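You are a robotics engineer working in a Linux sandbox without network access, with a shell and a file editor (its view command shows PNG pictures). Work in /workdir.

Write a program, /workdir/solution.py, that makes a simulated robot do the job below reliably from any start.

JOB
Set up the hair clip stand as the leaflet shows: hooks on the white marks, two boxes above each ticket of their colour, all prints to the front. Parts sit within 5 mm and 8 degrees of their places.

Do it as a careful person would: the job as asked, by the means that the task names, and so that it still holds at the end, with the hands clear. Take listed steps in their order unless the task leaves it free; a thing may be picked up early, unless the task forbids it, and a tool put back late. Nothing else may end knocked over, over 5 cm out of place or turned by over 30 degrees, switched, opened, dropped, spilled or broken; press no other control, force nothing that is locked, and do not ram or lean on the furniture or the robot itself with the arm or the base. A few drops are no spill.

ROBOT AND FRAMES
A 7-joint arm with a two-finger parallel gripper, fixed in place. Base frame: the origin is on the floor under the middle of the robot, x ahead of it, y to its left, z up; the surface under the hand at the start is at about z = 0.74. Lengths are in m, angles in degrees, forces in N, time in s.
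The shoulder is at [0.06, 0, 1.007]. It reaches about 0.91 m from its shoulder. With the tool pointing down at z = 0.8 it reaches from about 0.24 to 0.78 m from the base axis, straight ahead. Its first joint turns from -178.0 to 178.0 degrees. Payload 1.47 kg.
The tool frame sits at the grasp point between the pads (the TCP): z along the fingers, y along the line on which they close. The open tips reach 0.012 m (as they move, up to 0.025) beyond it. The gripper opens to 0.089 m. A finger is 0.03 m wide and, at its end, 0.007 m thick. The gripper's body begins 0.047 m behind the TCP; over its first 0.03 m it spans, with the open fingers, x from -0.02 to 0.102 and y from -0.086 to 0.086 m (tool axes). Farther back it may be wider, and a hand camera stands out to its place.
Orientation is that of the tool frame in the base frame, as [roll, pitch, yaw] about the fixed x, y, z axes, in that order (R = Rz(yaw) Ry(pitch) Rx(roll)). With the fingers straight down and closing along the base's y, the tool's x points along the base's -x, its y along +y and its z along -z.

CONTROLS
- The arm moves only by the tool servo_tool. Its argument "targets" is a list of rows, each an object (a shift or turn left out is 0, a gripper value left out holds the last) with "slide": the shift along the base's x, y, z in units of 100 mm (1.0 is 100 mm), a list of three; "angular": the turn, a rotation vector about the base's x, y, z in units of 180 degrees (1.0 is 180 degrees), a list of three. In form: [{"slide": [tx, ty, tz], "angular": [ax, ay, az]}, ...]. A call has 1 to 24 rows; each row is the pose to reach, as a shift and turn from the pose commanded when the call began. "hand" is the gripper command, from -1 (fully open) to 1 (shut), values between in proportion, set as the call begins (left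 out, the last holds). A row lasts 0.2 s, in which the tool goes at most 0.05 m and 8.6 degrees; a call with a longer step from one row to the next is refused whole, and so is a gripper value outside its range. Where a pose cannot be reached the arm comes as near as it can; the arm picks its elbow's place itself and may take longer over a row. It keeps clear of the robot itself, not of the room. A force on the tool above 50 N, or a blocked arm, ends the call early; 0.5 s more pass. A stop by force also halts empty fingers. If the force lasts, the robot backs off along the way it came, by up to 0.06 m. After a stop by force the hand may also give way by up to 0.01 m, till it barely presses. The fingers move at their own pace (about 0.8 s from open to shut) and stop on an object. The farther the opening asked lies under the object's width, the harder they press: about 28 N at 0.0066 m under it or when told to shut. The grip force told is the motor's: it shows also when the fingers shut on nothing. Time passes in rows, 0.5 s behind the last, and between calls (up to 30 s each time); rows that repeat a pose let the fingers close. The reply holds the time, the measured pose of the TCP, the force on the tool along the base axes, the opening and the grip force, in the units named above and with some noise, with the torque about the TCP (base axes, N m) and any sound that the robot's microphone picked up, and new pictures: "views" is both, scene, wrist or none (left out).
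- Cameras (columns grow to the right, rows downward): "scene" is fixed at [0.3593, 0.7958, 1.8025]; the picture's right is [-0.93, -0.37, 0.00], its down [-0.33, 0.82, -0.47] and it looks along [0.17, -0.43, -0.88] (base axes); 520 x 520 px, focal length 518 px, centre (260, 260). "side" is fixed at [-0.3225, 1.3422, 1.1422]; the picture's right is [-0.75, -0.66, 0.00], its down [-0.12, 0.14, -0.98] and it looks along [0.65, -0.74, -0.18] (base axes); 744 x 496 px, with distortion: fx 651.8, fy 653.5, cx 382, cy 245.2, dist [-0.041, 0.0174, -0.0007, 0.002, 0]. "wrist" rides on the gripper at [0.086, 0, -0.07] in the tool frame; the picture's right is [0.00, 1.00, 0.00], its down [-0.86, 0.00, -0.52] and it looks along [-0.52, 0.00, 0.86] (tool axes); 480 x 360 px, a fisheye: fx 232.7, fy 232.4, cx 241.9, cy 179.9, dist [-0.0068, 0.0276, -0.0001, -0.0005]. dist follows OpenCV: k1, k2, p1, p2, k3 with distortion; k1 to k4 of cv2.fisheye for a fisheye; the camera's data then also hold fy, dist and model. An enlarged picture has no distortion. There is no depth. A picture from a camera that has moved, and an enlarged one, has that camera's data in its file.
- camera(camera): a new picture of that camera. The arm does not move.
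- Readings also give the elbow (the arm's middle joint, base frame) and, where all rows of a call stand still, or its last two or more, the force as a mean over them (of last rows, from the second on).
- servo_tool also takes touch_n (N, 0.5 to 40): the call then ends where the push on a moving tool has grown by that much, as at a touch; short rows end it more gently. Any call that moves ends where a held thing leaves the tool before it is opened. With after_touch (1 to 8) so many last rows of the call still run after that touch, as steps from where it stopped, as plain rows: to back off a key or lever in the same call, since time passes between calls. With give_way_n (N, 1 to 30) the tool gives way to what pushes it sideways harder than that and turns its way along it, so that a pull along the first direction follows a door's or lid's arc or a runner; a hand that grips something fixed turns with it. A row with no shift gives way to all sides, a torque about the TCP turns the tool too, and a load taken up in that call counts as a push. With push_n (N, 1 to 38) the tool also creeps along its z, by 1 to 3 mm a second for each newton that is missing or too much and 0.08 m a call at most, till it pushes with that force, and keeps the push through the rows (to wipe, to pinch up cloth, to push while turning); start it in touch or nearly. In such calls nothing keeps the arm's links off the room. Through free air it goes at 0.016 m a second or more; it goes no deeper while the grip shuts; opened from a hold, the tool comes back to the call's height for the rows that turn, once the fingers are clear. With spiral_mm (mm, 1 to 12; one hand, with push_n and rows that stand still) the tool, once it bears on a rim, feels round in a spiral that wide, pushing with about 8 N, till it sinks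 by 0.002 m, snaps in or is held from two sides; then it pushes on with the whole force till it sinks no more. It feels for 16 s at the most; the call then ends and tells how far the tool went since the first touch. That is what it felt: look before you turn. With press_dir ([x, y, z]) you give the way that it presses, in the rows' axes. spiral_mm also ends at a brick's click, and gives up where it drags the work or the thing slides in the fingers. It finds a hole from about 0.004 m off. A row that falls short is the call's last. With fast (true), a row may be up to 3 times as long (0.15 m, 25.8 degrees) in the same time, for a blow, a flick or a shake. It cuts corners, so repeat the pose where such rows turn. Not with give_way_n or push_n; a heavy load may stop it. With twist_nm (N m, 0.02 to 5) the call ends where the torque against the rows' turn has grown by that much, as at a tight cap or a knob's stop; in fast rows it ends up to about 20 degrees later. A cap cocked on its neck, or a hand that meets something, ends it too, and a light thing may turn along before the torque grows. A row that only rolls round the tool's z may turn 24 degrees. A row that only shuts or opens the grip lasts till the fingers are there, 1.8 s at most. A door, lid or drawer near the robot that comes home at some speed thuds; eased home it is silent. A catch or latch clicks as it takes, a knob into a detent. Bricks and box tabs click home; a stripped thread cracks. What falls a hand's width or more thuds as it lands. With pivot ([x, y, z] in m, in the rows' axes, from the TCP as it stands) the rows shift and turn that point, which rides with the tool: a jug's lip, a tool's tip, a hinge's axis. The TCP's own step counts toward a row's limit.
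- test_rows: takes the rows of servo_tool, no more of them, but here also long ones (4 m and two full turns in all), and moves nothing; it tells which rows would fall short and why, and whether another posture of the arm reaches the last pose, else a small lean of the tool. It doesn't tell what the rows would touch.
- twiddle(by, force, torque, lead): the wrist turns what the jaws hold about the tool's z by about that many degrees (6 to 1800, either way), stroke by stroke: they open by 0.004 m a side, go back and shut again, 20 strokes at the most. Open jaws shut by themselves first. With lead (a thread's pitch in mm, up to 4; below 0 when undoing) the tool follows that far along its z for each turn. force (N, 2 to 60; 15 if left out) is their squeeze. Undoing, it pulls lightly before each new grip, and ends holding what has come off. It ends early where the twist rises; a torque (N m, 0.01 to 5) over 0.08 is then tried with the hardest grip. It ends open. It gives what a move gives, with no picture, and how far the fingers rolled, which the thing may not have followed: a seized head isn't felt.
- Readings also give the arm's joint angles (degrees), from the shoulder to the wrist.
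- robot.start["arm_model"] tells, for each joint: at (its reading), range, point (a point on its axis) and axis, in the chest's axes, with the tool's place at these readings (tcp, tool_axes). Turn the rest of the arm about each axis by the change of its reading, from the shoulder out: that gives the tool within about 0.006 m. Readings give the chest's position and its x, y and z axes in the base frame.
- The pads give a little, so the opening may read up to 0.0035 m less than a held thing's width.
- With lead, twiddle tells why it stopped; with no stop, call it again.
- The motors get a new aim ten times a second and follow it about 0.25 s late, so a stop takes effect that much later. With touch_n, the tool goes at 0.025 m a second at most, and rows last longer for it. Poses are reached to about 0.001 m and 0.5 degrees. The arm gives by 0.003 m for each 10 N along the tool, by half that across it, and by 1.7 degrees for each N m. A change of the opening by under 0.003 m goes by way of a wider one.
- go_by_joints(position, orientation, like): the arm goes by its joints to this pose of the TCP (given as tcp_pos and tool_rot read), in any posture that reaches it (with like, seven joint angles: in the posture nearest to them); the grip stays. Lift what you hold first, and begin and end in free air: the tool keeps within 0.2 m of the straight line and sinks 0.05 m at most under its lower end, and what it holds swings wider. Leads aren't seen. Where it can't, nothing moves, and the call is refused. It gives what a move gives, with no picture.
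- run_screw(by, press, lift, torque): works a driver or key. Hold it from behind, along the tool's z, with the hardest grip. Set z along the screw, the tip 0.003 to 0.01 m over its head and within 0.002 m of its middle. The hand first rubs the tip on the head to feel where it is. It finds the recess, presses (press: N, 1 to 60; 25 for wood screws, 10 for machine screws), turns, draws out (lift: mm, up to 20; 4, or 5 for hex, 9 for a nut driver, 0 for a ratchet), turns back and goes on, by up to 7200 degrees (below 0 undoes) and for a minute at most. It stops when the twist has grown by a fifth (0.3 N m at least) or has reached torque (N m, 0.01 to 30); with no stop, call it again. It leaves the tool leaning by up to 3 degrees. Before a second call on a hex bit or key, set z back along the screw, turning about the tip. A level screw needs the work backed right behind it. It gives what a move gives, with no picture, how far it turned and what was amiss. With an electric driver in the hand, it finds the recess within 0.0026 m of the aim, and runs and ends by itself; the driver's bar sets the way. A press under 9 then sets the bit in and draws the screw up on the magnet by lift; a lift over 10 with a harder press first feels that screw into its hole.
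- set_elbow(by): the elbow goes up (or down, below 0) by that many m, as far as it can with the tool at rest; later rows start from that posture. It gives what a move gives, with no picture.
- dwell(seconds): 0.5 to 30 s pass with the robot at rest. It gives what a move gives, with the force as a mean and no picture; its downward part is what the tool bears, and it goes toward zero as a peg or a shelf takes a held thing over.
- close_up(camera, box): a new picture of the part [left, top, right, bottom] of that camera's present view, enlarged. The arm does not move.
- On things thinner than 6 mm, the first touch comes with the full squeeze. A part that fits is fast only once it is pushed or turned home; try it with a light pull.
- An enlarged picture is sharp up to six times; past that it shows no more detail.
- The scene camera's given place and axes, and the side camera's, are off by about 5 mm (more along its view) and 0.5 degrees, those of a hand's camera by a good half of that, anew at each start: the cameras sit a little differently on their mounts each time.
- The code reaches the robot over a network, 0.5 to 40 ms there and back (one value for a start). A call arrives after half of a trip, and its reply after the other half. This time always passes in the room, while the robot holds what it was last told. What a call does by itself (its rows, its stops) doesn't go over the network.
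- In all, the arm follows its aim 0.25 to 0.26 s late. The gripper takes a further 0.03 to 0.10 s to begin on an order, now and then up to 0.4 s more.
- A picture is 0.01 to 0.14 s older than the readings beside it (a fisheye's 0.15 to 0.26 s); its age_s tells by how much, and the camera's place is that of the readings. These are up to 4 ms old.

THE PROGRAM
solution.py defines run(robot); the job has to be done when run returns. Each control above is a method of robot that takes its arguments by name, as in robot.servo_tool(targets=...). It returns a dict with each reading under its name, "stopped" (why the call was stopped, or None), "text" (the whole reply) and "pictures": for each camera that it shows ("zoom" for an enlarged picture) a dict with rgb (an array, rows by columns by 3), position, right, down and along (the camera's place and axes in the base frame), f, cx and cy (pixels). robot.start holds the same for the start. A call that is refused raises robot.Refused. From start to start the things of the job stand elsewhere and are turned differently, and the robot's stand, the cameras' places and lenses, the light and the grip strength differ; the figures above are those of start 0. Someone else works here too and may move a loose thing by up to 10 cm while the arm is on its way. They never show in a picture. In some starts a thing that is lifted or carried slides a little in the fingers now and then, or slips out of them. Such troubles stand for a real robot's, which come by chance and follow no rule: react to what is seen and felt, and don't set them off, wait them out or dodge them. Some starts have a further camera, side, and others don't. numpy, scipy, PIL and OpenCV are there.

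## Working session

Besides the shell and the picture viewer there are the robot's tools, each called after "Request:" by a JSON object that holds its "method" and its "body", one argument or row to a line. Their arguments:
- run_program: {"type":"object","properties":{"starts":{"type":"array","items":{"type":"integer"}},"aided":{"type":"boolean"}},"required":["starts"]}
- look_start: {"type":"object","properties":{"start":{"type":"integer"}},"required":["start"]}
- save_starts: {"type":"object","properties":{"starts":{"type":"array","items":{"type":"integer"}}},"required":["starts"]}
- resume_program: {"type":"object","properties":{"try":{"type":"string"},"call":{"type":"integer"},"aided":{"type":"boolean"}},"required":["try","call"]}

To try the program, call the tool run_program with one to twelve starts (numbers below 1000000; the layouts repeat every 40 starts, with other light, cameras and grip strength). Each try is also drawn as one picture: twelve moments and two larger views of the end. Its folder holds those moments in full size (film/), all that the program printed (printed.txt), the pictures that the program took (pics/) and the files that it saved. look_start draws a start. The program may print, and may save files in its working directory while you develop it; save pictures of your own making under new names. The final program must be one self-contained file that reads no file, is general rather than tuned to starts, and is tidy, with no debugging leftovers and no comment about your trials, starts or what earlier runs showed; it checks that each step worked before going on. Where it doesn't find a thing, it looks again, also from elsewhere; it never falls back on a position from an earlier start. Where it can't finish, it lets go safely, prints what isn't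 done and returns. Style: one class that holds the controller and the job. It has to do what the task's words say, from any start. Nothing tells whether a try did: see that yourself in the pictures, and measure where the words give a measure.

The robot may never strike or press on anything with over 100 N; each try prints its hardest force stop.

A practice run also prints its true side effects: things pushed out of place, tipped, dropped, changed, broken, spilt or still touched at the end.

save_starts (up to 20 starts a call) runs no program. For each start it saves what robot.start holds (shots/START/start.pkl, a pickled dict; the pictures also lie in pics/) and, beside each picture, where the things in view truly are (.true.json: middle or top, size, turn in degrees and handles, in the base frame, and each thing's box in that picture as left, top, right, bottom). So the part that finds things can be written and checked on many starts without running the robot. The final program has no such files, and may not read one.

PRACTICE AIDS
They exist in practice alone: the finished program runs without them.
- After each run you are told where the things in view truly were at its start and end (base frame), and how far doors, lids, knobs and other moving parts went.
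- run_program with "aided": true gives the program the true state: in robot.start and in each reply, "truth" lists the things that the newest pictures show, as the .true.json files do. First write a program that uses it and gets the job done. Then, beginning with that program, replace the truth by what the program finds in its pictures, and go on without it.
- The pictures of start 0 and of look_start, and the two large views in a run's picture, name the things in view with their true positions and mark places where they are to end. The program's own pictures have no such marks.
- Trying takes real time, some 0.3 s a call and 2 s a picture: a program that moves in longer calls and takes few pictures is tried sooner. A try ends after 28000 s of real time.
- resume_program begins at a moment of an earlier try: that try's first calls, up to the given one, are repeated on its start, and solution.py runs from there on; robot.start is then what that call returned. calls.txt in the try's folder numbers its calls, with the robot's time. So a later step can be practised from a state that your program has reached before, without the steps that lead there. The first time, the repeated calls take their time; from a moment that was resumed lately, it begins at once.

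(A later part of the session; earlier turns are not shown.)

Request:
{"method": "run_program", "body": {
  "starts": [0,40],
  "aided": true
}}

```text
start 0: the program ran to its end; ended at 43 s after 48 calls; force stops 0; side effects: none; picture: runs/009_start0/film.png
truly, at the start (base frame, m): peg stand middle [0.575, 0.263, 0.85], turned -172.0 degrees; hook bar middle [0.502, 0.601, 0.755], turned 2.0 degrees; header sign middle [0.517, -0.244, 0.775], turned -166.0 degrees; bar hook middle [0.358, 0.424, 0.752], turned -54.0 degrees; hair clip box middle [0.417, -0.094, 0.794], turned -98.0 degrees; hair clip box middle [0.548, -0.112, 0.794], turned -98.0 degrees; bar hook middle [0.442, 0.439, 0.773], turned -11.0 degrees; hair clip box middle [0.373, -0.088, 0.794], turned -98.0 degrees; hair clip box middle [0.504, -0.106, 0.794], turned -98.0 degrees; bar hook middle [0.496, 0.429, 0.773], turned -11.0 degrees; hair clip box middle [0.461, -0.1, 0.794], turned -98.0 degrees; hair clip box middle [0.591, -0.118, 0.794], turned -98.0 degrees
truly, at the end (base frame, m): peg stand middle [0.575, 0.263, 0.85], turned -172.0 degrees; hook bar middle [0.502, 0.601, 0.755], turned 2.0 degrees; header sign middle [0.517, -0.244, 0.775], turned -166.0 degrees; bar hook middle [0.358, 0.424, 0.752], turned -54.0 degrees; hair clip box middle [0.417, -0.094, 0.794], turned -98.0 degrees; hair clip box middle [0.548, -0.112, 0.794], turned -98.0 degrees; bar hook middle [0.442, 0.439, 0.773], turned -11.0 degrees; hair clip box middle [0.373, -0.088, 0.794], turned -98.0 degrees; hair clip box middle [0.504, -0.106, 0.794], turned -98.0 degrees; bar hook middle [0.496, 0.429, 0.773], turned -11.0 degrees; hair clip box middle [0.461, -0.1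, 0.794], turned -98.0 degrees; hair clip box middle [0.591, -0.118, 0.794], turned -98.0 degrees; hook holder middle [0.448, 0.469, 0.762], turned -11.0 degrees; slotted carton middle [0.482, -0.103, 0.756], turned -98.0 degrees
0.3, 0.1]
yaw-.1 [-0.1 -0.3  0.2] [ 0.09  0.05 -0.1 ] [30.9, -8.0, -3.5, 111.9, -0.4, 76.1, -92.5] 20.0 [-0.9, 0.0, 0.8]
yaw-.1 [0.8 0.1 0. ] [ 0.09  0.05 -0.  ] [30.9, -7.8, -3.5, 111.7, -0.4, 76.1, -92.6] 20.8 [-0.7, -0.1, 0.2]
yaw-.1 [0.8 0.  0.2] [0.09 0.05 0.1 ] [30.9, -7.8, -3.5, 111.7, -0.4, 76.1, -92.6] 21.5 [-0.4, 0.3, -0.2]
z-5 [-0.1 -0.4  0.4] [0.09 0.05 0.1 ] [30.9, -7.9, -3.5, 112.7, -0.4, 75.3, -92.5] 22.4 [0.9, 0.5, -0.3]
z-5 [0.5 0.  0.1] [0.04 0.14 0.1 ] [30.9, -7.7, -3.5, 113.3, -0.4, 74.5, -92.6] 23.4 [0.3, -0.5, 0.2]
z-5 [ 0.3 -0.2  0.1] [0.09 0.05 0.1 ] [30.9, -7.7, -3.4, 114.1, -0.4, 73.6, -92.6] 24.3 [0.3, -0.7, -0.8]
z-5 touch [ 1.1  0.  -0. ] [0.04 0.14 0.1 ] [30.8, -7.5, -3.4, 114.7, -0.4, 72.9, -92.6] 25.2 [-0.2, 0.3, -0.3]
z-5 touch [ 0.4 -0.2  0.6] [0.09 0.05 0.1 ] [30.8, -7.6, -3.4, 115.5, -0.4, 72.0, -92.6] 26.2 [-0.4, 1.1, 0.4]
z-5 touch [ 0.2 -0.4 -0.3] [0.04 0.14 0.1 ] [30.8, -7.4, -3.4, 116.3, -0.4, 71.2, -92.6] 27.1 [0.3, 0.3, -0.1]
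z+15 hold [ 0.   0.5 -0.3] [0.09 0.05 0.1 ] [30.8, -7.7, -3.3, 114.2, -0.4, 73.5, -92.5] 28.9 [-0.1, 0.3, -1.2]
z+15 hold [-0.3  0.3 -1.1] [0.09 0.05 0.1 ] [30.7, -7.9, -3.2, 112.0, -0.4, 75.9, -92.5] 30.6 [-0.7, 0.5, 0.9]
y+100 [-0.2  0.4 -0. ] [-0.  0. -0.] [35.1, 2.6, 2.7, 100.2, -0.1, 77.2, -82.2] 31.7 [0.8, 0.7, 0.1]
noop [-0.5  0.2 -0.7] [0.09 0.05 0.1 ] [35.1, 2.5, 2.7, 100.5, 0.0, 77.0, -82.4] 32.5 [0.6, 0.0, 0.2]
noop [-0.5  0.2 -0.7] [0.09 0.05 0.1 ] [35.1, 2.5, 2.7, 100.5, 0.0, 77.0, -82.4] 33.2 [0.0, 0.5, -0.2]
y-100 fast [-1.1  1.6 -2.3] [0.09 0.05 0.1 ] [29.7, -7.9, -2.0, 112.3, -0.2, 75.7, -92.4] 34.7 [0.2, 0.4, 0.7]
noop [-0.8  0.6 -2.3] [0.09 0.05 0.1 ] [29.6, -8.0, -2.1, 112.3, -0.2, 75.7, -92.5] 36.2 [0.1, 0.4, 0.7]
noop [-0.8  0.7 -2.2] [0.09 0.05 0.1 ] [29.6, -8.0, -2.1, 112.3, -0.2, 75.7, -92.5] 36.9 [-0.1, 0.2, -0.2]
gj [ 0.1 -0.4 -0.1] [0.04 0.14 0.1 ] [29.5, -7.8, -2.2, 112.6, -0.2, 75.3, -92.6] 37.7 real 0.9397051334381104
gj [-0.2 -0.1 -0.2] [0.04 0.14 0.1 ] [29.5, -7.8, -2.1, 113.4, -0.2, 74.4, -92.7] 38.4 real 0.48516368865966797
gj [ 0.   0.1 -0.5] [0.09 0.05 0.1 ] [29.5, -7.7, -2.1, 114.2, -0.2, 73.6, -92.7] 39.2 real 0.4052245616912842
gj [-0.5 -0.  -0.3] [0.09 0.05 0.1 ] [29.5, -7.7, -2.1, 114.2, -0.2, 73.6, -92.7] 39.9 real 0.37853479385375977
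yaw fast [-0.4  0.1 -0.2] [ 0.09 -0.05 -0.3 ] [19.5, -7.9, 7.3, 114.3, 1.1, 73.4, 56.7] 41.8 [-0.4, 0.3, -0.1]
noop [-0.4  0.3 -0.3] [ 0.09 -0.05 -0.  ] [19.6, -7.8, 7.2, 114.2, 1.1, 73.5, 56.4] 42.6 [-1.1, -0.9, -0.3]

start 40: the program ran to its end; ended at 43 s after 48 calls; force stops 0; side effects: none; picture: runs/009_start40/film.png
truly, at the start (base frame, m): peg stand middle [0.575, 0.263, 0.85], turned -172.0 degrees; hook bar middle [0.502, 0.601, 0.755], turned 2.0 degrees; header sign middle [0.517, -0.244, 0.775], turned -166.0 degrees; bar hook middle [0.358, 0.424, 0.752], turned -54.0 degrees; hair clip box middle [0.417, -0.094, 0.794], turned -98.0 degrees; hair clip box middle [0.548, -0.112, 0.794], turned -98.0 degrees; bar hook middle [0.442, 0.439, 0.773], turned -11.0 degrees; hair clip box middle [0.373, -0.088, 0.794], turned -98.0 degrees; hair clip box middle [0.504, -0.106, 0.794], turned -98.0 degrees; bar hook middle [0.496, 0.429, 0.773], turned -11.0 degrees; hair clip box middle [0.461, -0.1, 0.794], turned -98.0 degrees; hair clip box middle [0.591, -0.118, 0.794], turned -98.0 degrees; hook holder middle [0.448, 0.469, 0.762], turned -11.0 degrees
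truly, at the end (base frame, m): peg stand middle [0.575, 0.263, 0.85], turned -172.0 degrees; hook bar middle [0.502, 0.601, 0.755], turned 2.0 degrees; header sign middle [0.517, -0.244, 0.775], turned -166.0 degrees; bar hook middle [0.358, 0.424, 0.752], turned -54.0 degrees; hair clip box middle [0.417, -0.094, 0.794], turned -98.0 degrees; hair clip box middle [0.548, -0.112, 0.794], turned -98.0 degrees; bar hook middle [0.442, 0.439, 0.773], turned -11.0 degrees; hair clip box middle [0.373, -0.088, 0.794], turned -98.0 degrees; hair clip box middle [0.504, -0.106, 0.794], turned -98.0 degrees; bar hook middle [0.496, 0.429, 0.773], turned -11.0 degrees; hair clip box middle [0.461, -0.1, 0.794], turned -98.0 degrees; hair clip box middle [0.591, -0.118, 0.794], turned -98.0 degrees; hook holder middle [0.448, 0.469, 0.762], turned -11.0 degrees; slotted carton middle [0.482, -0.103, 0.756], turned -98.0 degrees
6, -7.8, -2.0, 111.8, -0.5, 75.9, -92.4] 20.8 [-0.3, 0.0, 0.3]
yaw-.1 [0.9 0.3 0. ] [-0.12 -0.19 -0.1 ] [29.6, -7.8, -2.0, 111.8, -0.5, 75.9, -92.4] 21.5 [-0.4, -0.1, 0.7]
yaw-.1 [0.9 0.3 0. ] [-0.12 -0.19  0.1 ] [29.6, -7.8, -2.0, 111.8, -0.5, 75.9, -92.4] 22.2 [0.4, 0.4, -0.4]
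z-5 [-0.1 -0.4  0.1] [-0.12 -0.19  0.  ] [29.5, -8.0, -2.0, 112.8, -0.5, 75.1, -92.4] 23.1 [0.2, -0.4, -0.2]
z-5 [ 0.3  0.4 -0.2] [-0.17 -0.1   0.1 ] [29.5, -7.7, -2.0, 113.4, -0.5, 74.3, -92.4] 24.0 [-0.8, 0.6, -0.3]
z-5 [ 0.2  0.2 -0. ] [-0.17 -0.1  -0.  ] [29.5, -7.8, -2.0, 114.2, -0.5, 73.5, -92.4] 24.9 [-0.2, 0.0, 0.1]
z-5 touch [-0.1  0.   0.4] [-0.17 -0.1   0.1 ] [29.5, -7.7, -2.0, 114.9, -0.5, 72.8, -92.4] 25.8 [0.8, -0.5, 0.0]
z-5 touch [0.3 0.3 0.7] [-0.12 -0.19  0.1 ] [29.5, -7.6, -1.9, 115.6, -0.5, 71.9, -92.4] 26.8 [0.3, -0.6, -0.1]
z-5 touch [0.1 0.3 0.2] [-0.17 -0.1  -0.  ] [29.5, -7.5, -1.9, 116.3, -0.5, 71.1, -92.4] 27.7 [-0.3, -0.2, 0.0]
z+15 hold [ 1.  -0.5 -0. ] [-0.17 -0.1  -0.  ] [29.4, -7.7, -1.9, 114.1, -0.5, 73.5, -92.5] 29.4 [0.2, -0.9, -0.1]
z+15 hold [ 0.1  0.1 -0.2] [-0.17 -0.1   0.1 ] [29.4, -7.9, -1.8, 112.0, -0.5, 75.9, -92.4] 31.1 [0.3, -0.2, 1.4]
y+100 [ 1.4 -0.4  1.7] [-0.26 -0.15 -0.  ] [33.8, 2.8, 4.0, 99.7, -0.5, 77.5, -82.1] 32.2 [0.4, 0.5, -0.5]
noop [ 1.2 -0.9  1.2] [-0.12 -0.19  0.  ] [33.7, 2.6, 4.0, 100.0, -0.4, 77.3, -82.3] 32.9 [-0.1, 0.3, -0.1]
noop [ 1.1 -0.9  1.2] [-0.12 -0.19  0.  ] [33.7, 2.6, 4.0, 100.0, -0.4, 77.3, -82.3] 33.6 [-0.5, 0.2, 0.4]
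y-100 fast [ 0.   2.4 -0.4] [-0.17 -0.1   0.1 ] [28.4, -7.7, -0.7, 111.7, -0.3, 75.9, -92.3] 35.1 [-0.1, 0.3, -0.1]
noop [ 0.4  0.7 -0.1] [-0.12 -0.19  0.  ] [28.3, -7.8, -0.8, 111.8, -0.3, 75.9, -92.4] 36.6 [-0.2, 0.4, 0.6]
noop [ 0.3  0.8 -0.2] [-0.12 -0.19  0.  ] [28.3, -7.8, -0.8, 111.8, -0.3, 75.9, -92.4] 37.3 [0.5, 0.1, 0.3]
gj [0.  0.4 0.3] [-0.17 -0.1  -0.  ] [28.3, -7.9, -0.8, 112.7, -0.3, 75.2, -92.5] 38.0 real 0.40819263458251953
gj [-0.2 -0.2 -0.1] [-0.17 -0.1  -0.  ] [28.2, -7.9, -0.8, 113.5, -0.3, 74.3, -92.5] 38.8 real 0.8617956638336182
gj [-0.1  0.2 -0.3] [-0.17 -0.1  -0.  ] [28.2, -7.8, -0.8, 114.3, -0.3, 73.5, -92.5] 39.5 real 0.41410374641418457
gj [-0.6  0.2 -0. ] [-0.12 -0.19  0.  ] [28.2, -7.8, -0.8, 114.3, -0.3, 73.5, -92.5] 40.2 real 0.4260873794555664
yaw fast [-0.6  0.6 -0.2] [-0.01 -0.22 -0.1 ] [18.4, -7.9, 8.4, 114.4, 1.1, 73.3, 56.5] 42.1 [-0.1, -0.1, 0.0]
noop [-0.6  0.2 -0.5] [ 0.04 -0.14  0.2 ] [18.4, -8.0, 8.3, 114.4, 1.1, 73.3, 56.2] 42.8 [-0.2, 0.1, 0.6]
```

```bash
cd /workdir; ls -ld --time-style=full-iso runs/*/solution.py runs/*/printed.txt | tail -4; d=$(ls -d runs/*start0 | tail -1); cat $d/printed.txt | cut -c1-220
```

```text
-rw-r--r-- 1 agent agent 5150 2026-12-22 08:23:06.872383340 +0000 runs/009_start0/printed.txt
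-rw-r--r-- 1 agent agent 5134 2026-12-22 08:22:36.893589717 +0000 runs/009_start0/solution.py
-rw-r--r-- 1 agent agent 5267 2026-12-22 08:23:08.187515621 +0000 runs/009_start40/printed.txt
-rw-r--r-- 1 agent agent 5134 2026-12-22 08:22:38.364141829 +0000 runs/009_start40/solution.py
gj [0.1 0.  0.4] [ 0.04  0.14 -0.1 ] [30.8, -7.9, -3.5, 111.8, -0.4, 76.2, -92.5] 1.6 real 1.1570360660552979
noop [0.  0.  0.3] [0.09 0.05 0.1 ] [30.9, -8.0, -3.6, 112.0, -0.4, 76.0, -92.6] 2.4 [-0.5, 0.1, -1.0]
noop [0.  0.  0.5] [0.09 0.05 0.1 ] [30.9, -8.0, -3.6, 111.9, -0.4, 76.1, -92.7] 3.1 [0.0, 1.3, 0.7]
noop [0.  0.  0.4] [0.09 0.05 0.1 ] [30.9, -8.0, -3.6, 111.9, -0.4, 76.1, -92.7] 3.8 [0.9, -0.1, 0.3]
x+.2 [-0.2  0.   0.4] [0.09 0.05 0.1 ] [30.9, -8.0, -3.6, 111.9, -0.4, 76.1, -92.7] 4.6 [0.8, -0.7, 0.8]
x+.2 [-0.4  0.   0.4] [0.09 0.05 0.1 ] [30.9, -8.0, -3.6, 111.9, -0.4, 76.1, -92.7] 5.3 [0.7, 0.0, -0.7]
x+.2 [-0.6  0.   0.4] [0.09 0.05 0.1 ] [30.9, -8.0, -3.6, 111.9, -0.4, 76.1, -92.7] 6.0 [-0.1, -1.5, 0.0]
x+.2 [-0.8  0.   0.4] [0.09 0.05 0.1 ] [30.9, -8.0, -3.6, 111.9, -0.4, 76.1, -92.7] 6.8 [-0.9, -0.1, 0.3]
x+.2 [0.1 0.3 0. ] [0.09 0.05 0.1 ] [30.9, -7.8, -3.6, 111.7, -0.4, 76.1, -92.7] 7.5 [1.3, -1.1, -0.3]
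x+.2 [-0.1  0.3  0.2] [0.09 0.05 0.1 ] [30.9, -7.8, -3.6, 111.7, -0.4, 76.1, -92.7] 8.3 [1.0, 1.0, 0.2]
x-.2 [0.1 0.3 0.1] [0.09 0.05 0.1 ] [30.9, -7.8, -3.6, 111.7, -0.4, 76.1, -92.7] 9.0 [0.6, -0.5, 0.4]
x-.2 [-0.7 -0.2  0.4] [0.09 0.05 0.1 ] [30.9, -8.0, -3.5, 112.0, -0.4, 76.0, -92.7] 9.7 [-0.1, -0.1, 0.7]
x-.2 [-0.5 -0.2  0.2] [0.09 0.05 0.1 ] [30.9, -8.0, -3.5, 111.9, -0.4, 76.1, -92.7] 10.5 [0.2, -0.6, 0.2]
x-.2 [-0.3 -0.2  0.2] [0.09 0.05 0.1 ] [30.9, -8.0, -3.5, 111.9, -0.4, 76.1, -92.7] 11.2 [-0.3, 1.0, 0.1]
x-.2 [-0.1 -0.2  0.2] [0.09 0.05 0.1 ] [30.9, -8.0, -3.5, 111.9, -0.4, 76.1, -92.7] 11.9 [0.5, 0.4, -0.3]
x-.2 [ 0.1 -0.2  0.2] [0.09 0.05 0.1 ] [30.9, -8.0, -3.5, 111.9, -0.4, 76.1, -92.7] 12.7 [-1.0, -0.7, -0.1]
y+.3 [ 0.1 -0.5  0.2] [0.09 0.05 0.1 ] [30.9, -8.0, -3.5, 111.9, -0.4, 76.1, -92.7] 13.4 [0.8, -0.2, 0.2]
y+.3 [ 0.1 -0.8  0.2] [0.09 0.05 0.1 ] [30.9, -8.0, -3.5, 111.9, -0.4, 76.1, -92.7] 14.2 [-0.3, 0.0, -0.7]
y+.3 [ 0.1 -1.1  0.2] [0.09 0.05 0.1 ] [30.9, -8.0, -3.5, 111.9, -0.4, 76.1, -92.7] 14.9 [0.1, -0.7, 0.6]
y+.3 [-0.2 -0.3  0.2] [0.09 0.05 0.1 ] [30.9, -8.0, -3.5, 111.9, -0.4, 76.1, -92.5] 15.6 [0.5, 0.8, 0.1]
yaw+.1 [-0.1 -0.3  0.2] [ 0.09  0.05 -0.  ] [30.9, -8.0, -3.5, 111.9, -0.4, 76.1, -92.5] 16.4 [0.1, -0.1, 0.0]
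yaw+.1 [-0.1 -0.3  0.2] [ 0.09  0.05 -0.1 ] [30.9, -8.0, -3.5, 111.9, -0.4, 76.1, -92.5] 17.1 [-0.3, -0.1, -0.4]
yaw+.1 [-0.1 -0.3  0.2] [ 0.09  0.05 -0.2 ] [30.9, -8.0, -3.5, 111.9, -0.4, 76.1, -92.5] 17.8 [0.9, 0.2, -0.5]
yaw+.1 [-0.1 -0.3  0.2] [ 0.09  0.05 -0.3 ] [30.9, -8.0, -3.5, 111.9, -0.4, 76.1, -92.5] 18.6 [-0.4, 0.2, -0.3]
yaw-.1 [-0.1 -0.3  0.2] [ 0.09  0.05 -0.2 ] [30.9, -8.0, -3.5, 111.9, -0.4, 76.1, -92.5] 19.3 [0.7, 0.3, 0.1]
yaw-.1 [-0.1 -0.3  0.2] [ 0.09  0.05 -0.1 ] [30.9, -8.0, -3.5, 111.9, -0.4, 76.1, -92.5] 20.0 [-0.9, 0.0, 0.8]
yaw-.1 [0.8 0.1 0. ] [ 0.09  0.05 -0.  ] [30.9, -7.8, -3.5, 111.7, -0.4, 76.1, -92.6] 20.8 [-0.7, -0.1, 0.2]
yaw-.1 [0.8 0.  0.2] [0.09 0.05 0.1 ] [30.9, -7.8, -3.5, 111.7, -0.4, 76.1, -92.6] 21.5 [-0.4, 0.3, -0.2]
z-5 [-0.1 -0.4  0.4] [0.09 0.05 0.1 ] [30.9, -7.9, -3.5, 112.7, -0.4, 75.3, -92.5] 22.4 [0.9, 0.5, -0.3]
z-5 [0.5 0.  0.1] [0.04 0.14 0.1 ] [30.9, -7.7, -3.5, 113.3, -0.4, 74.5, -92.6] 23.4 [0.3, -0.5, 0.2]
z-5 [ 0.3 -0.2  0.1] [0.09 0.05 0.1 ] [30.9, -7.7, -3.4, 114.1, -0.4, 73.6, -92.6] 24.3 [0.3, -0.7, -0.8]
z-5 touch [ 1.1  0.  -0. ] [0.04 0.14 0.1 ] [30.8, -7.5, -3.4, 114.7, -0.4, 72.9, -92.6] 25.2 [-0.2, 0.3, -0.3]
z-5 touch [ 0.4 -0.2  0.6] [0.09 0.05 0.1 ] [30.8, -7.6, -3.4, 115.5, -0.4, 72.0, -92.6] 26.2 [-0.4, 1.1, 0.4]
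z-5 touch [ 0.2 -0.4 -0.3] [0.04 0.14 0.1 ] [30.8, -7.4, -3.4, 116.3, -0.4, 71.2, -92.6] 27.1 [0.3, 0.3, -0.1]
z+15 hold [ 0.   0.5 -0.3] [0.09 0.05 0.1 ] [30.8, -7.7, -3.3, 114.2, -0.4, 73.5, -92.5] 28.9 [-0.1, 0.3, -1.2]
z+15 hold [-0.3  0.3 -1.1] [0.09 0.05 0.1 ] [30.7, -7.9, -3.2, 112.0, -0.4, 75.9, -92.5] 30.6 [-0.7, 0.5, 0.9]
y+100 [-0.2  0.4 -0. ] [-0.  0. -0.] [35.1, 2.6, 2.7, 100.2, -0.1, 77.2, -82.2] 31.7 [0.8, 0.7, 0.1]
noop [-0.5  0.2 -0.7] [0.09 0.05 0.1 ] [35.1, 2.5, 2.7, 100.5, 0.0, 77.0, -82.4] 32.5 [0.6, 0.0, 0.2]
noop [-0.5  0.2 -0.7] [0.09 0.05 0.1 ] [35.1, 2.5, 2.7, 100.5, 0.0, 77.0, -82.4] 33.2 [0.0, 0.5, -0.2]
y-100 fast [-1.1  1.6 -2.3] [0.09 0.05 0.1 ] [29.7, -7.9, -2.0, 112.3, -0.2, 75.7, -92.4] 34.7 [0.2, 0.4, 0.7]
noop [-0.8  0.6 -2.3] [0.09 0.05 0.1 ] [29.6, -8.0, -2.1, 112.3, -0.2, 75.7, -92.5] 36.2 [0.1, 0.4, 0.7]
noop [-0.8  0.7 -2.2] [0.09 0.05 0.1 ] [29.6, -8.0, -2.1, 112.3, -0.2, 75.7, -92.5] 36.9 [-0.1, 0.2, -0.2]
gj [ 0.1 -0.4 -0.1] [0.04 0.14 0.1 ] [29.5, -7.8, -2.2, 112.6, -0.2, 75.3, -92.6] 37.7 real 0.9397051334381104
gj [-0.2 -0.1 -0.2] [0.04 0.14 0.1 ] [29.5, -7.8, -2.1, 113.4, -0.2, 74.4, -92.7] 38.4 real 0.48516368865966797
gj [ 0.   0.1 -0.5] [0.09 0.05 0.1 ] [29.5, -7.7, -2.1, 114.2, -0.2, 73.6, -92.7] 39.2 real 0.4052245616912842
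gj [-0.5 -0.  -0.3] [0.09 0.05 0.1 ] [29.5, -7.7, -2.1, 114.2, -0.2, 73.6, -92.7] 39.9 real 0.37853479385375977
yaw fast [-0.4  0.1 -0.2] [ 0.09 -0.05 -0.3 ] [19.5, -7.9, 7.3, 114.3, 1.1, 73.4, 56.7] 41.8 [-0.4, 0.3, -0.1]
noop [-0.4  0.3 -0.3] [ 0.09 -0.05 -0.  ] [19.6, -7.8, 7.2, 114.2, 1.1, 73.5, 56.4] 42.6 [-1.1, -0.9, -0.3]
```

```bash
cd /workdir; ls; ls dev runs; cat dev/base.py; cat dev/kin.py; cat dev/geo.py
```

```text
dev
layouts.py
pics
runs
shots
solution.py
start0
v
dev:
base.py
cal0.npy
geo.py
kin.py
m_hook.py
m_hook2.py
m_stand.py
m_stand2.py
meas.py
mont.py

runs:
002_start1
004_start0
005_start0
006_start0
007_start0
008_start0
009_start0
009_start40
import numpy as np, cv2, pickle, os, time
from scipy.spatial.transform import Rotation as Rot
def Rz(a): return Rot.from_euler('z',a,degrees=True).as_matrix()
def Ry(a): return Rot.from_euler('y',a,degrees=True).as_matrix()
def Rx(a): return Rot.from_euler('x',a,degrees=True).as_matrix()
DOWN=np.diag([-1.,1,-1])
class X:
    def __init__(s,robot):
        s.r=robot; s.take(robot.start); s.log=[]
        s.truth=robot.start.get('truth')
    def take(s,r):
        s.last=r
        if 'tcp_pos' in r:
            s.p=np.array(r['tcp_pos']); s.R=Rot.from_euler('xyz',r['tool_rot'],degrees=True).as_matrix(); s.st=r
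        return r
    def split(s,R):
        M=R@DOWN.T
        z=M[:,2]; ax=np.cross([0,0,1],z); n=np.linalg.norm(ax)
        T=Rot.from_rotvec(ax/max(n,1e-9)*np.arctan2(n,z[2])).as_matrix()
        Y=T.T@M
        return np.degrees(np.arctan2(Y[1,0],Y[0,0])),Rot.from_matrix(T).as_rotvec()
    def go(s,p,R=None,step=0.04,**kw):
        R=s.R if R is None else R
        p=np.array(p,float)
        a0,t0=s.split(s.R); a1,t1=s.split(R)
        rad=lambda p:np.degrees(np.arctan2(p[1],p[0]-0.06))
        j7=s.st['joint angles'][6]
        d=(a1-a0+180)%360-180
        d=min((d,d-360,d+360),key=lambda d:max(abs(j7-d+rad(p)-rad(s.p))-185,0)*100+abs(d))
        p0=s.p.copy()
        n=max(1,int(np.ceil(max(np.linalg.norm(p-p0)/step,np.hypot(d,np.degrees(np.linalg.norm(t1-t0)))/7.5))))
        W=[(p0+(p-p0)*k/n,Rot.from_rotvec(t0+(t1-t0)*k/n).as_matrix()@Rz(a0+d*k/n)@DOWN) for k in range(1,n+1)]
        for i in range(0,n,22):
            rows=[dict(slide=list((q-s.p)*10),angular=list(Rot.from_matrix(Q@s.R.T).as_rotvec()/np.pi)) for q,Q in W[i:i+22]]
            r=s.take(s.r.servo_tool(targets=rows,**kw))
            if r['stopped']: print('STOP',r['text']); break
        print('go',np.round(p,4),'err',np.round((s.p-p)*1000,1),np.round(np.degrees(Rot.from_matrix(s.R@R.T).as_rotvec()),2),r['joint angles'])
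        return r
    def zoom_fixed(s,tag,cam,P,half):
        c=s.r.start['pictures'][cam]; d=np.array(P)-c['position']; z=d@c['along']
        u=c['cx']+c['f']*(d@c['right'])/z; v=c['cy']+c['f']*(d@c['down'])/z; h=c['f']*half/z
        r=s.r.close_up(camera=cam,box=[float(x) for x in (u-h,v-h*.7,u+h,v+h*.7)]); s.keep(tag,r['pictures']['zoom'])
    def grip(s,h):
        return s.take(s.r.servo_tool(targets=[{}],hand=h))
    def keep(s,tag,pic):
        s.log.append(dict(tag=tag,pic=pic,p=s.p.copy(),R=s.R.copy(),opening=s.st['opening']))
    def shot(s,tag):
        r=s.r.camera(camera='wrist'); s.w=r['pictures']['wrist']; s.keep(tag,s.w); return r
    def zoom(s,tag,box):
        r=s.r.close_up(camera='wrist',box=[float(b) for b in box]); s.keep(tag,r['pictures']['zoom']); return r
    def zoom_at(s,tag,P,half):
        c=s.R.T@(np.array(P)-s.p)-np.array([0.086,0,-0.07])
        x,y,z=c[1],-0.8556*c[0]-0.5177*c[2],-0.5177*c[0]+0.8556*c[2]
        rr=np.hypot(x,y); th=np.arctan2(rr,z); u=242+232.7*th*x/max(rr,1e-9); v=180+232.5*th*y/max(rr,1e-9)
        h=max(40,232*half/np.linalg.norm(c))
        return s.zoom(tag,[max(0,u-h),max(0,v-h*.75),min(480,u+h),min(360,v+h*.75)])
    def view(s,P,az,tilt,dist):
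        """camera looks at P; az: yaw of the way it looks; tilt: from straight down"""
        R=Rz(az)@Ry(-(tilt-31.2))@DOWN
        along=R@np.array([-0.5177,0,0.8556])
        return np.array(P)-along*dist-R@np.array([0.086,0,-0.07]),R
    def save(s,name): pickle.dump(s.log,open(name,'wb'))
import numpy as np, pickle
from scipy.spatial.transform import Rotation as Rot
def rodr(a,t):
    x,y,z=a; K=np.array([[0,-z,y],[z,0,-x],[-y,x,0]]); return np.eye(3)+np.sin(t)*K+(1-np.cos(t))*K@K
def fk(m,q):
    R=np.eye(3); t=np.zeros(3); P=[];A=[]
    for a,p,d in zip(np.array(m['axis']),np.array(m['point']),np.radians(np.array(q)-m['at'])):
        a=a/np.linalg.norm(a)
        P.append(R@p+t);A.append(R@a)
        Q=rodr(a,d); t=R@(p-Q@p)+t; R=R@Q
    return R@m['tcp']+t, R@np.array(m['tool_axes']).T, np.array(P),np.array(A)
if __name__=='__main__':
    np.set_printoptions(precision=4,suppress=True)
    for s in (0,1,2):
        m=pickle.load(open(f'shots/{s}/start.pkl','rb'))['arm_model']
        p,R,P,A=fk(m,np.zeros(7)); print(p,R,P,A,m['range'],sep='\n')
    m=pickle.load(open(f'shots/0/start.pkl','rb'))['arm_model']
    for q in ([49.3, 28.3, -31.2, 60.6, 14.3, 94.5, -75.2],[107.4, -33.9, -68.0, 106.2, -32.0, 79.6, -175.1],[25.5, 44.4, -19.6, 24.3, 21.6, 129.6, -159.7]):
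        print(fk(m,q)[0]+[0,0,1.007])
import numpy as np, cv2, pickle
from scipy.spatial.transform import Rotation as Rot
from scipy.optimize import least_squares
np.set_printoptions(precision=4,suppress=True,linewidth=160)
def Rz(a): return Rot.from_euler('z',a,degrees=True).as_matrix()
def rv(v): return Rot.from_rotvec(v).as_matrix()
class Cam:
    def __init__(s,pic):
        s.pic=pic; s.img=pic['rgb']; s.p0=np.array(pic['position'],float)
        M=np.array([pic['right'],pic['down'],pic['along']],float).T
        u,_,vt=np.linalg.svd(M); s.R0=u@vt
        s.f=pic['f']; s.fy=pic.get('fy',s.f); s.c=np.array([pic['cx'],pic['cy']]); s.model=pic.get('model'); s.dist=pic.get('dist')
        s.set(np.zeros(6))
    def set(s,c): s.p=s.p0+s.R0@c[:3]; s.R=s.R0@rv(c[3:6])
    def proj(s,P):
        q=(P-s.p)@s.R
        if s.model=='fisheye':
            r=np.hypot(q[...,0],q[...,1]); t=np.arctan2(r,q[...,2]); k=s.dist
            g=t*(1+k[0]*t**2+k[1]*t**4+k[2]*t**6+k[3]*t**8)/np.maximum(r,1e-9); xy=q[...,:2]*g[...,None]
        else: xy=q[...,:2]/q[...,2:]
        return xy*[s.f,s.fy]+s.c-0.5
    def ray(s,uv):
        xy=(np.array(uv,float)+0.5-s.c)/[s.f,s.fy]; d=np.append(xy,1); return s.R@d/np.linalg.norm(d)
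def tri(obs):
    A=np.zeros((3,3));b=np.zeros(3)
    for c,uv in obs:
        d=c.ray(uv); M=np.eye(3)-np.outer(d,d); A+=M;b+=M@c.p
    P=np.linalg.solve(A,b); return P,[np.round(c.proj(P)-uv,1) for c,uv in obs]
```

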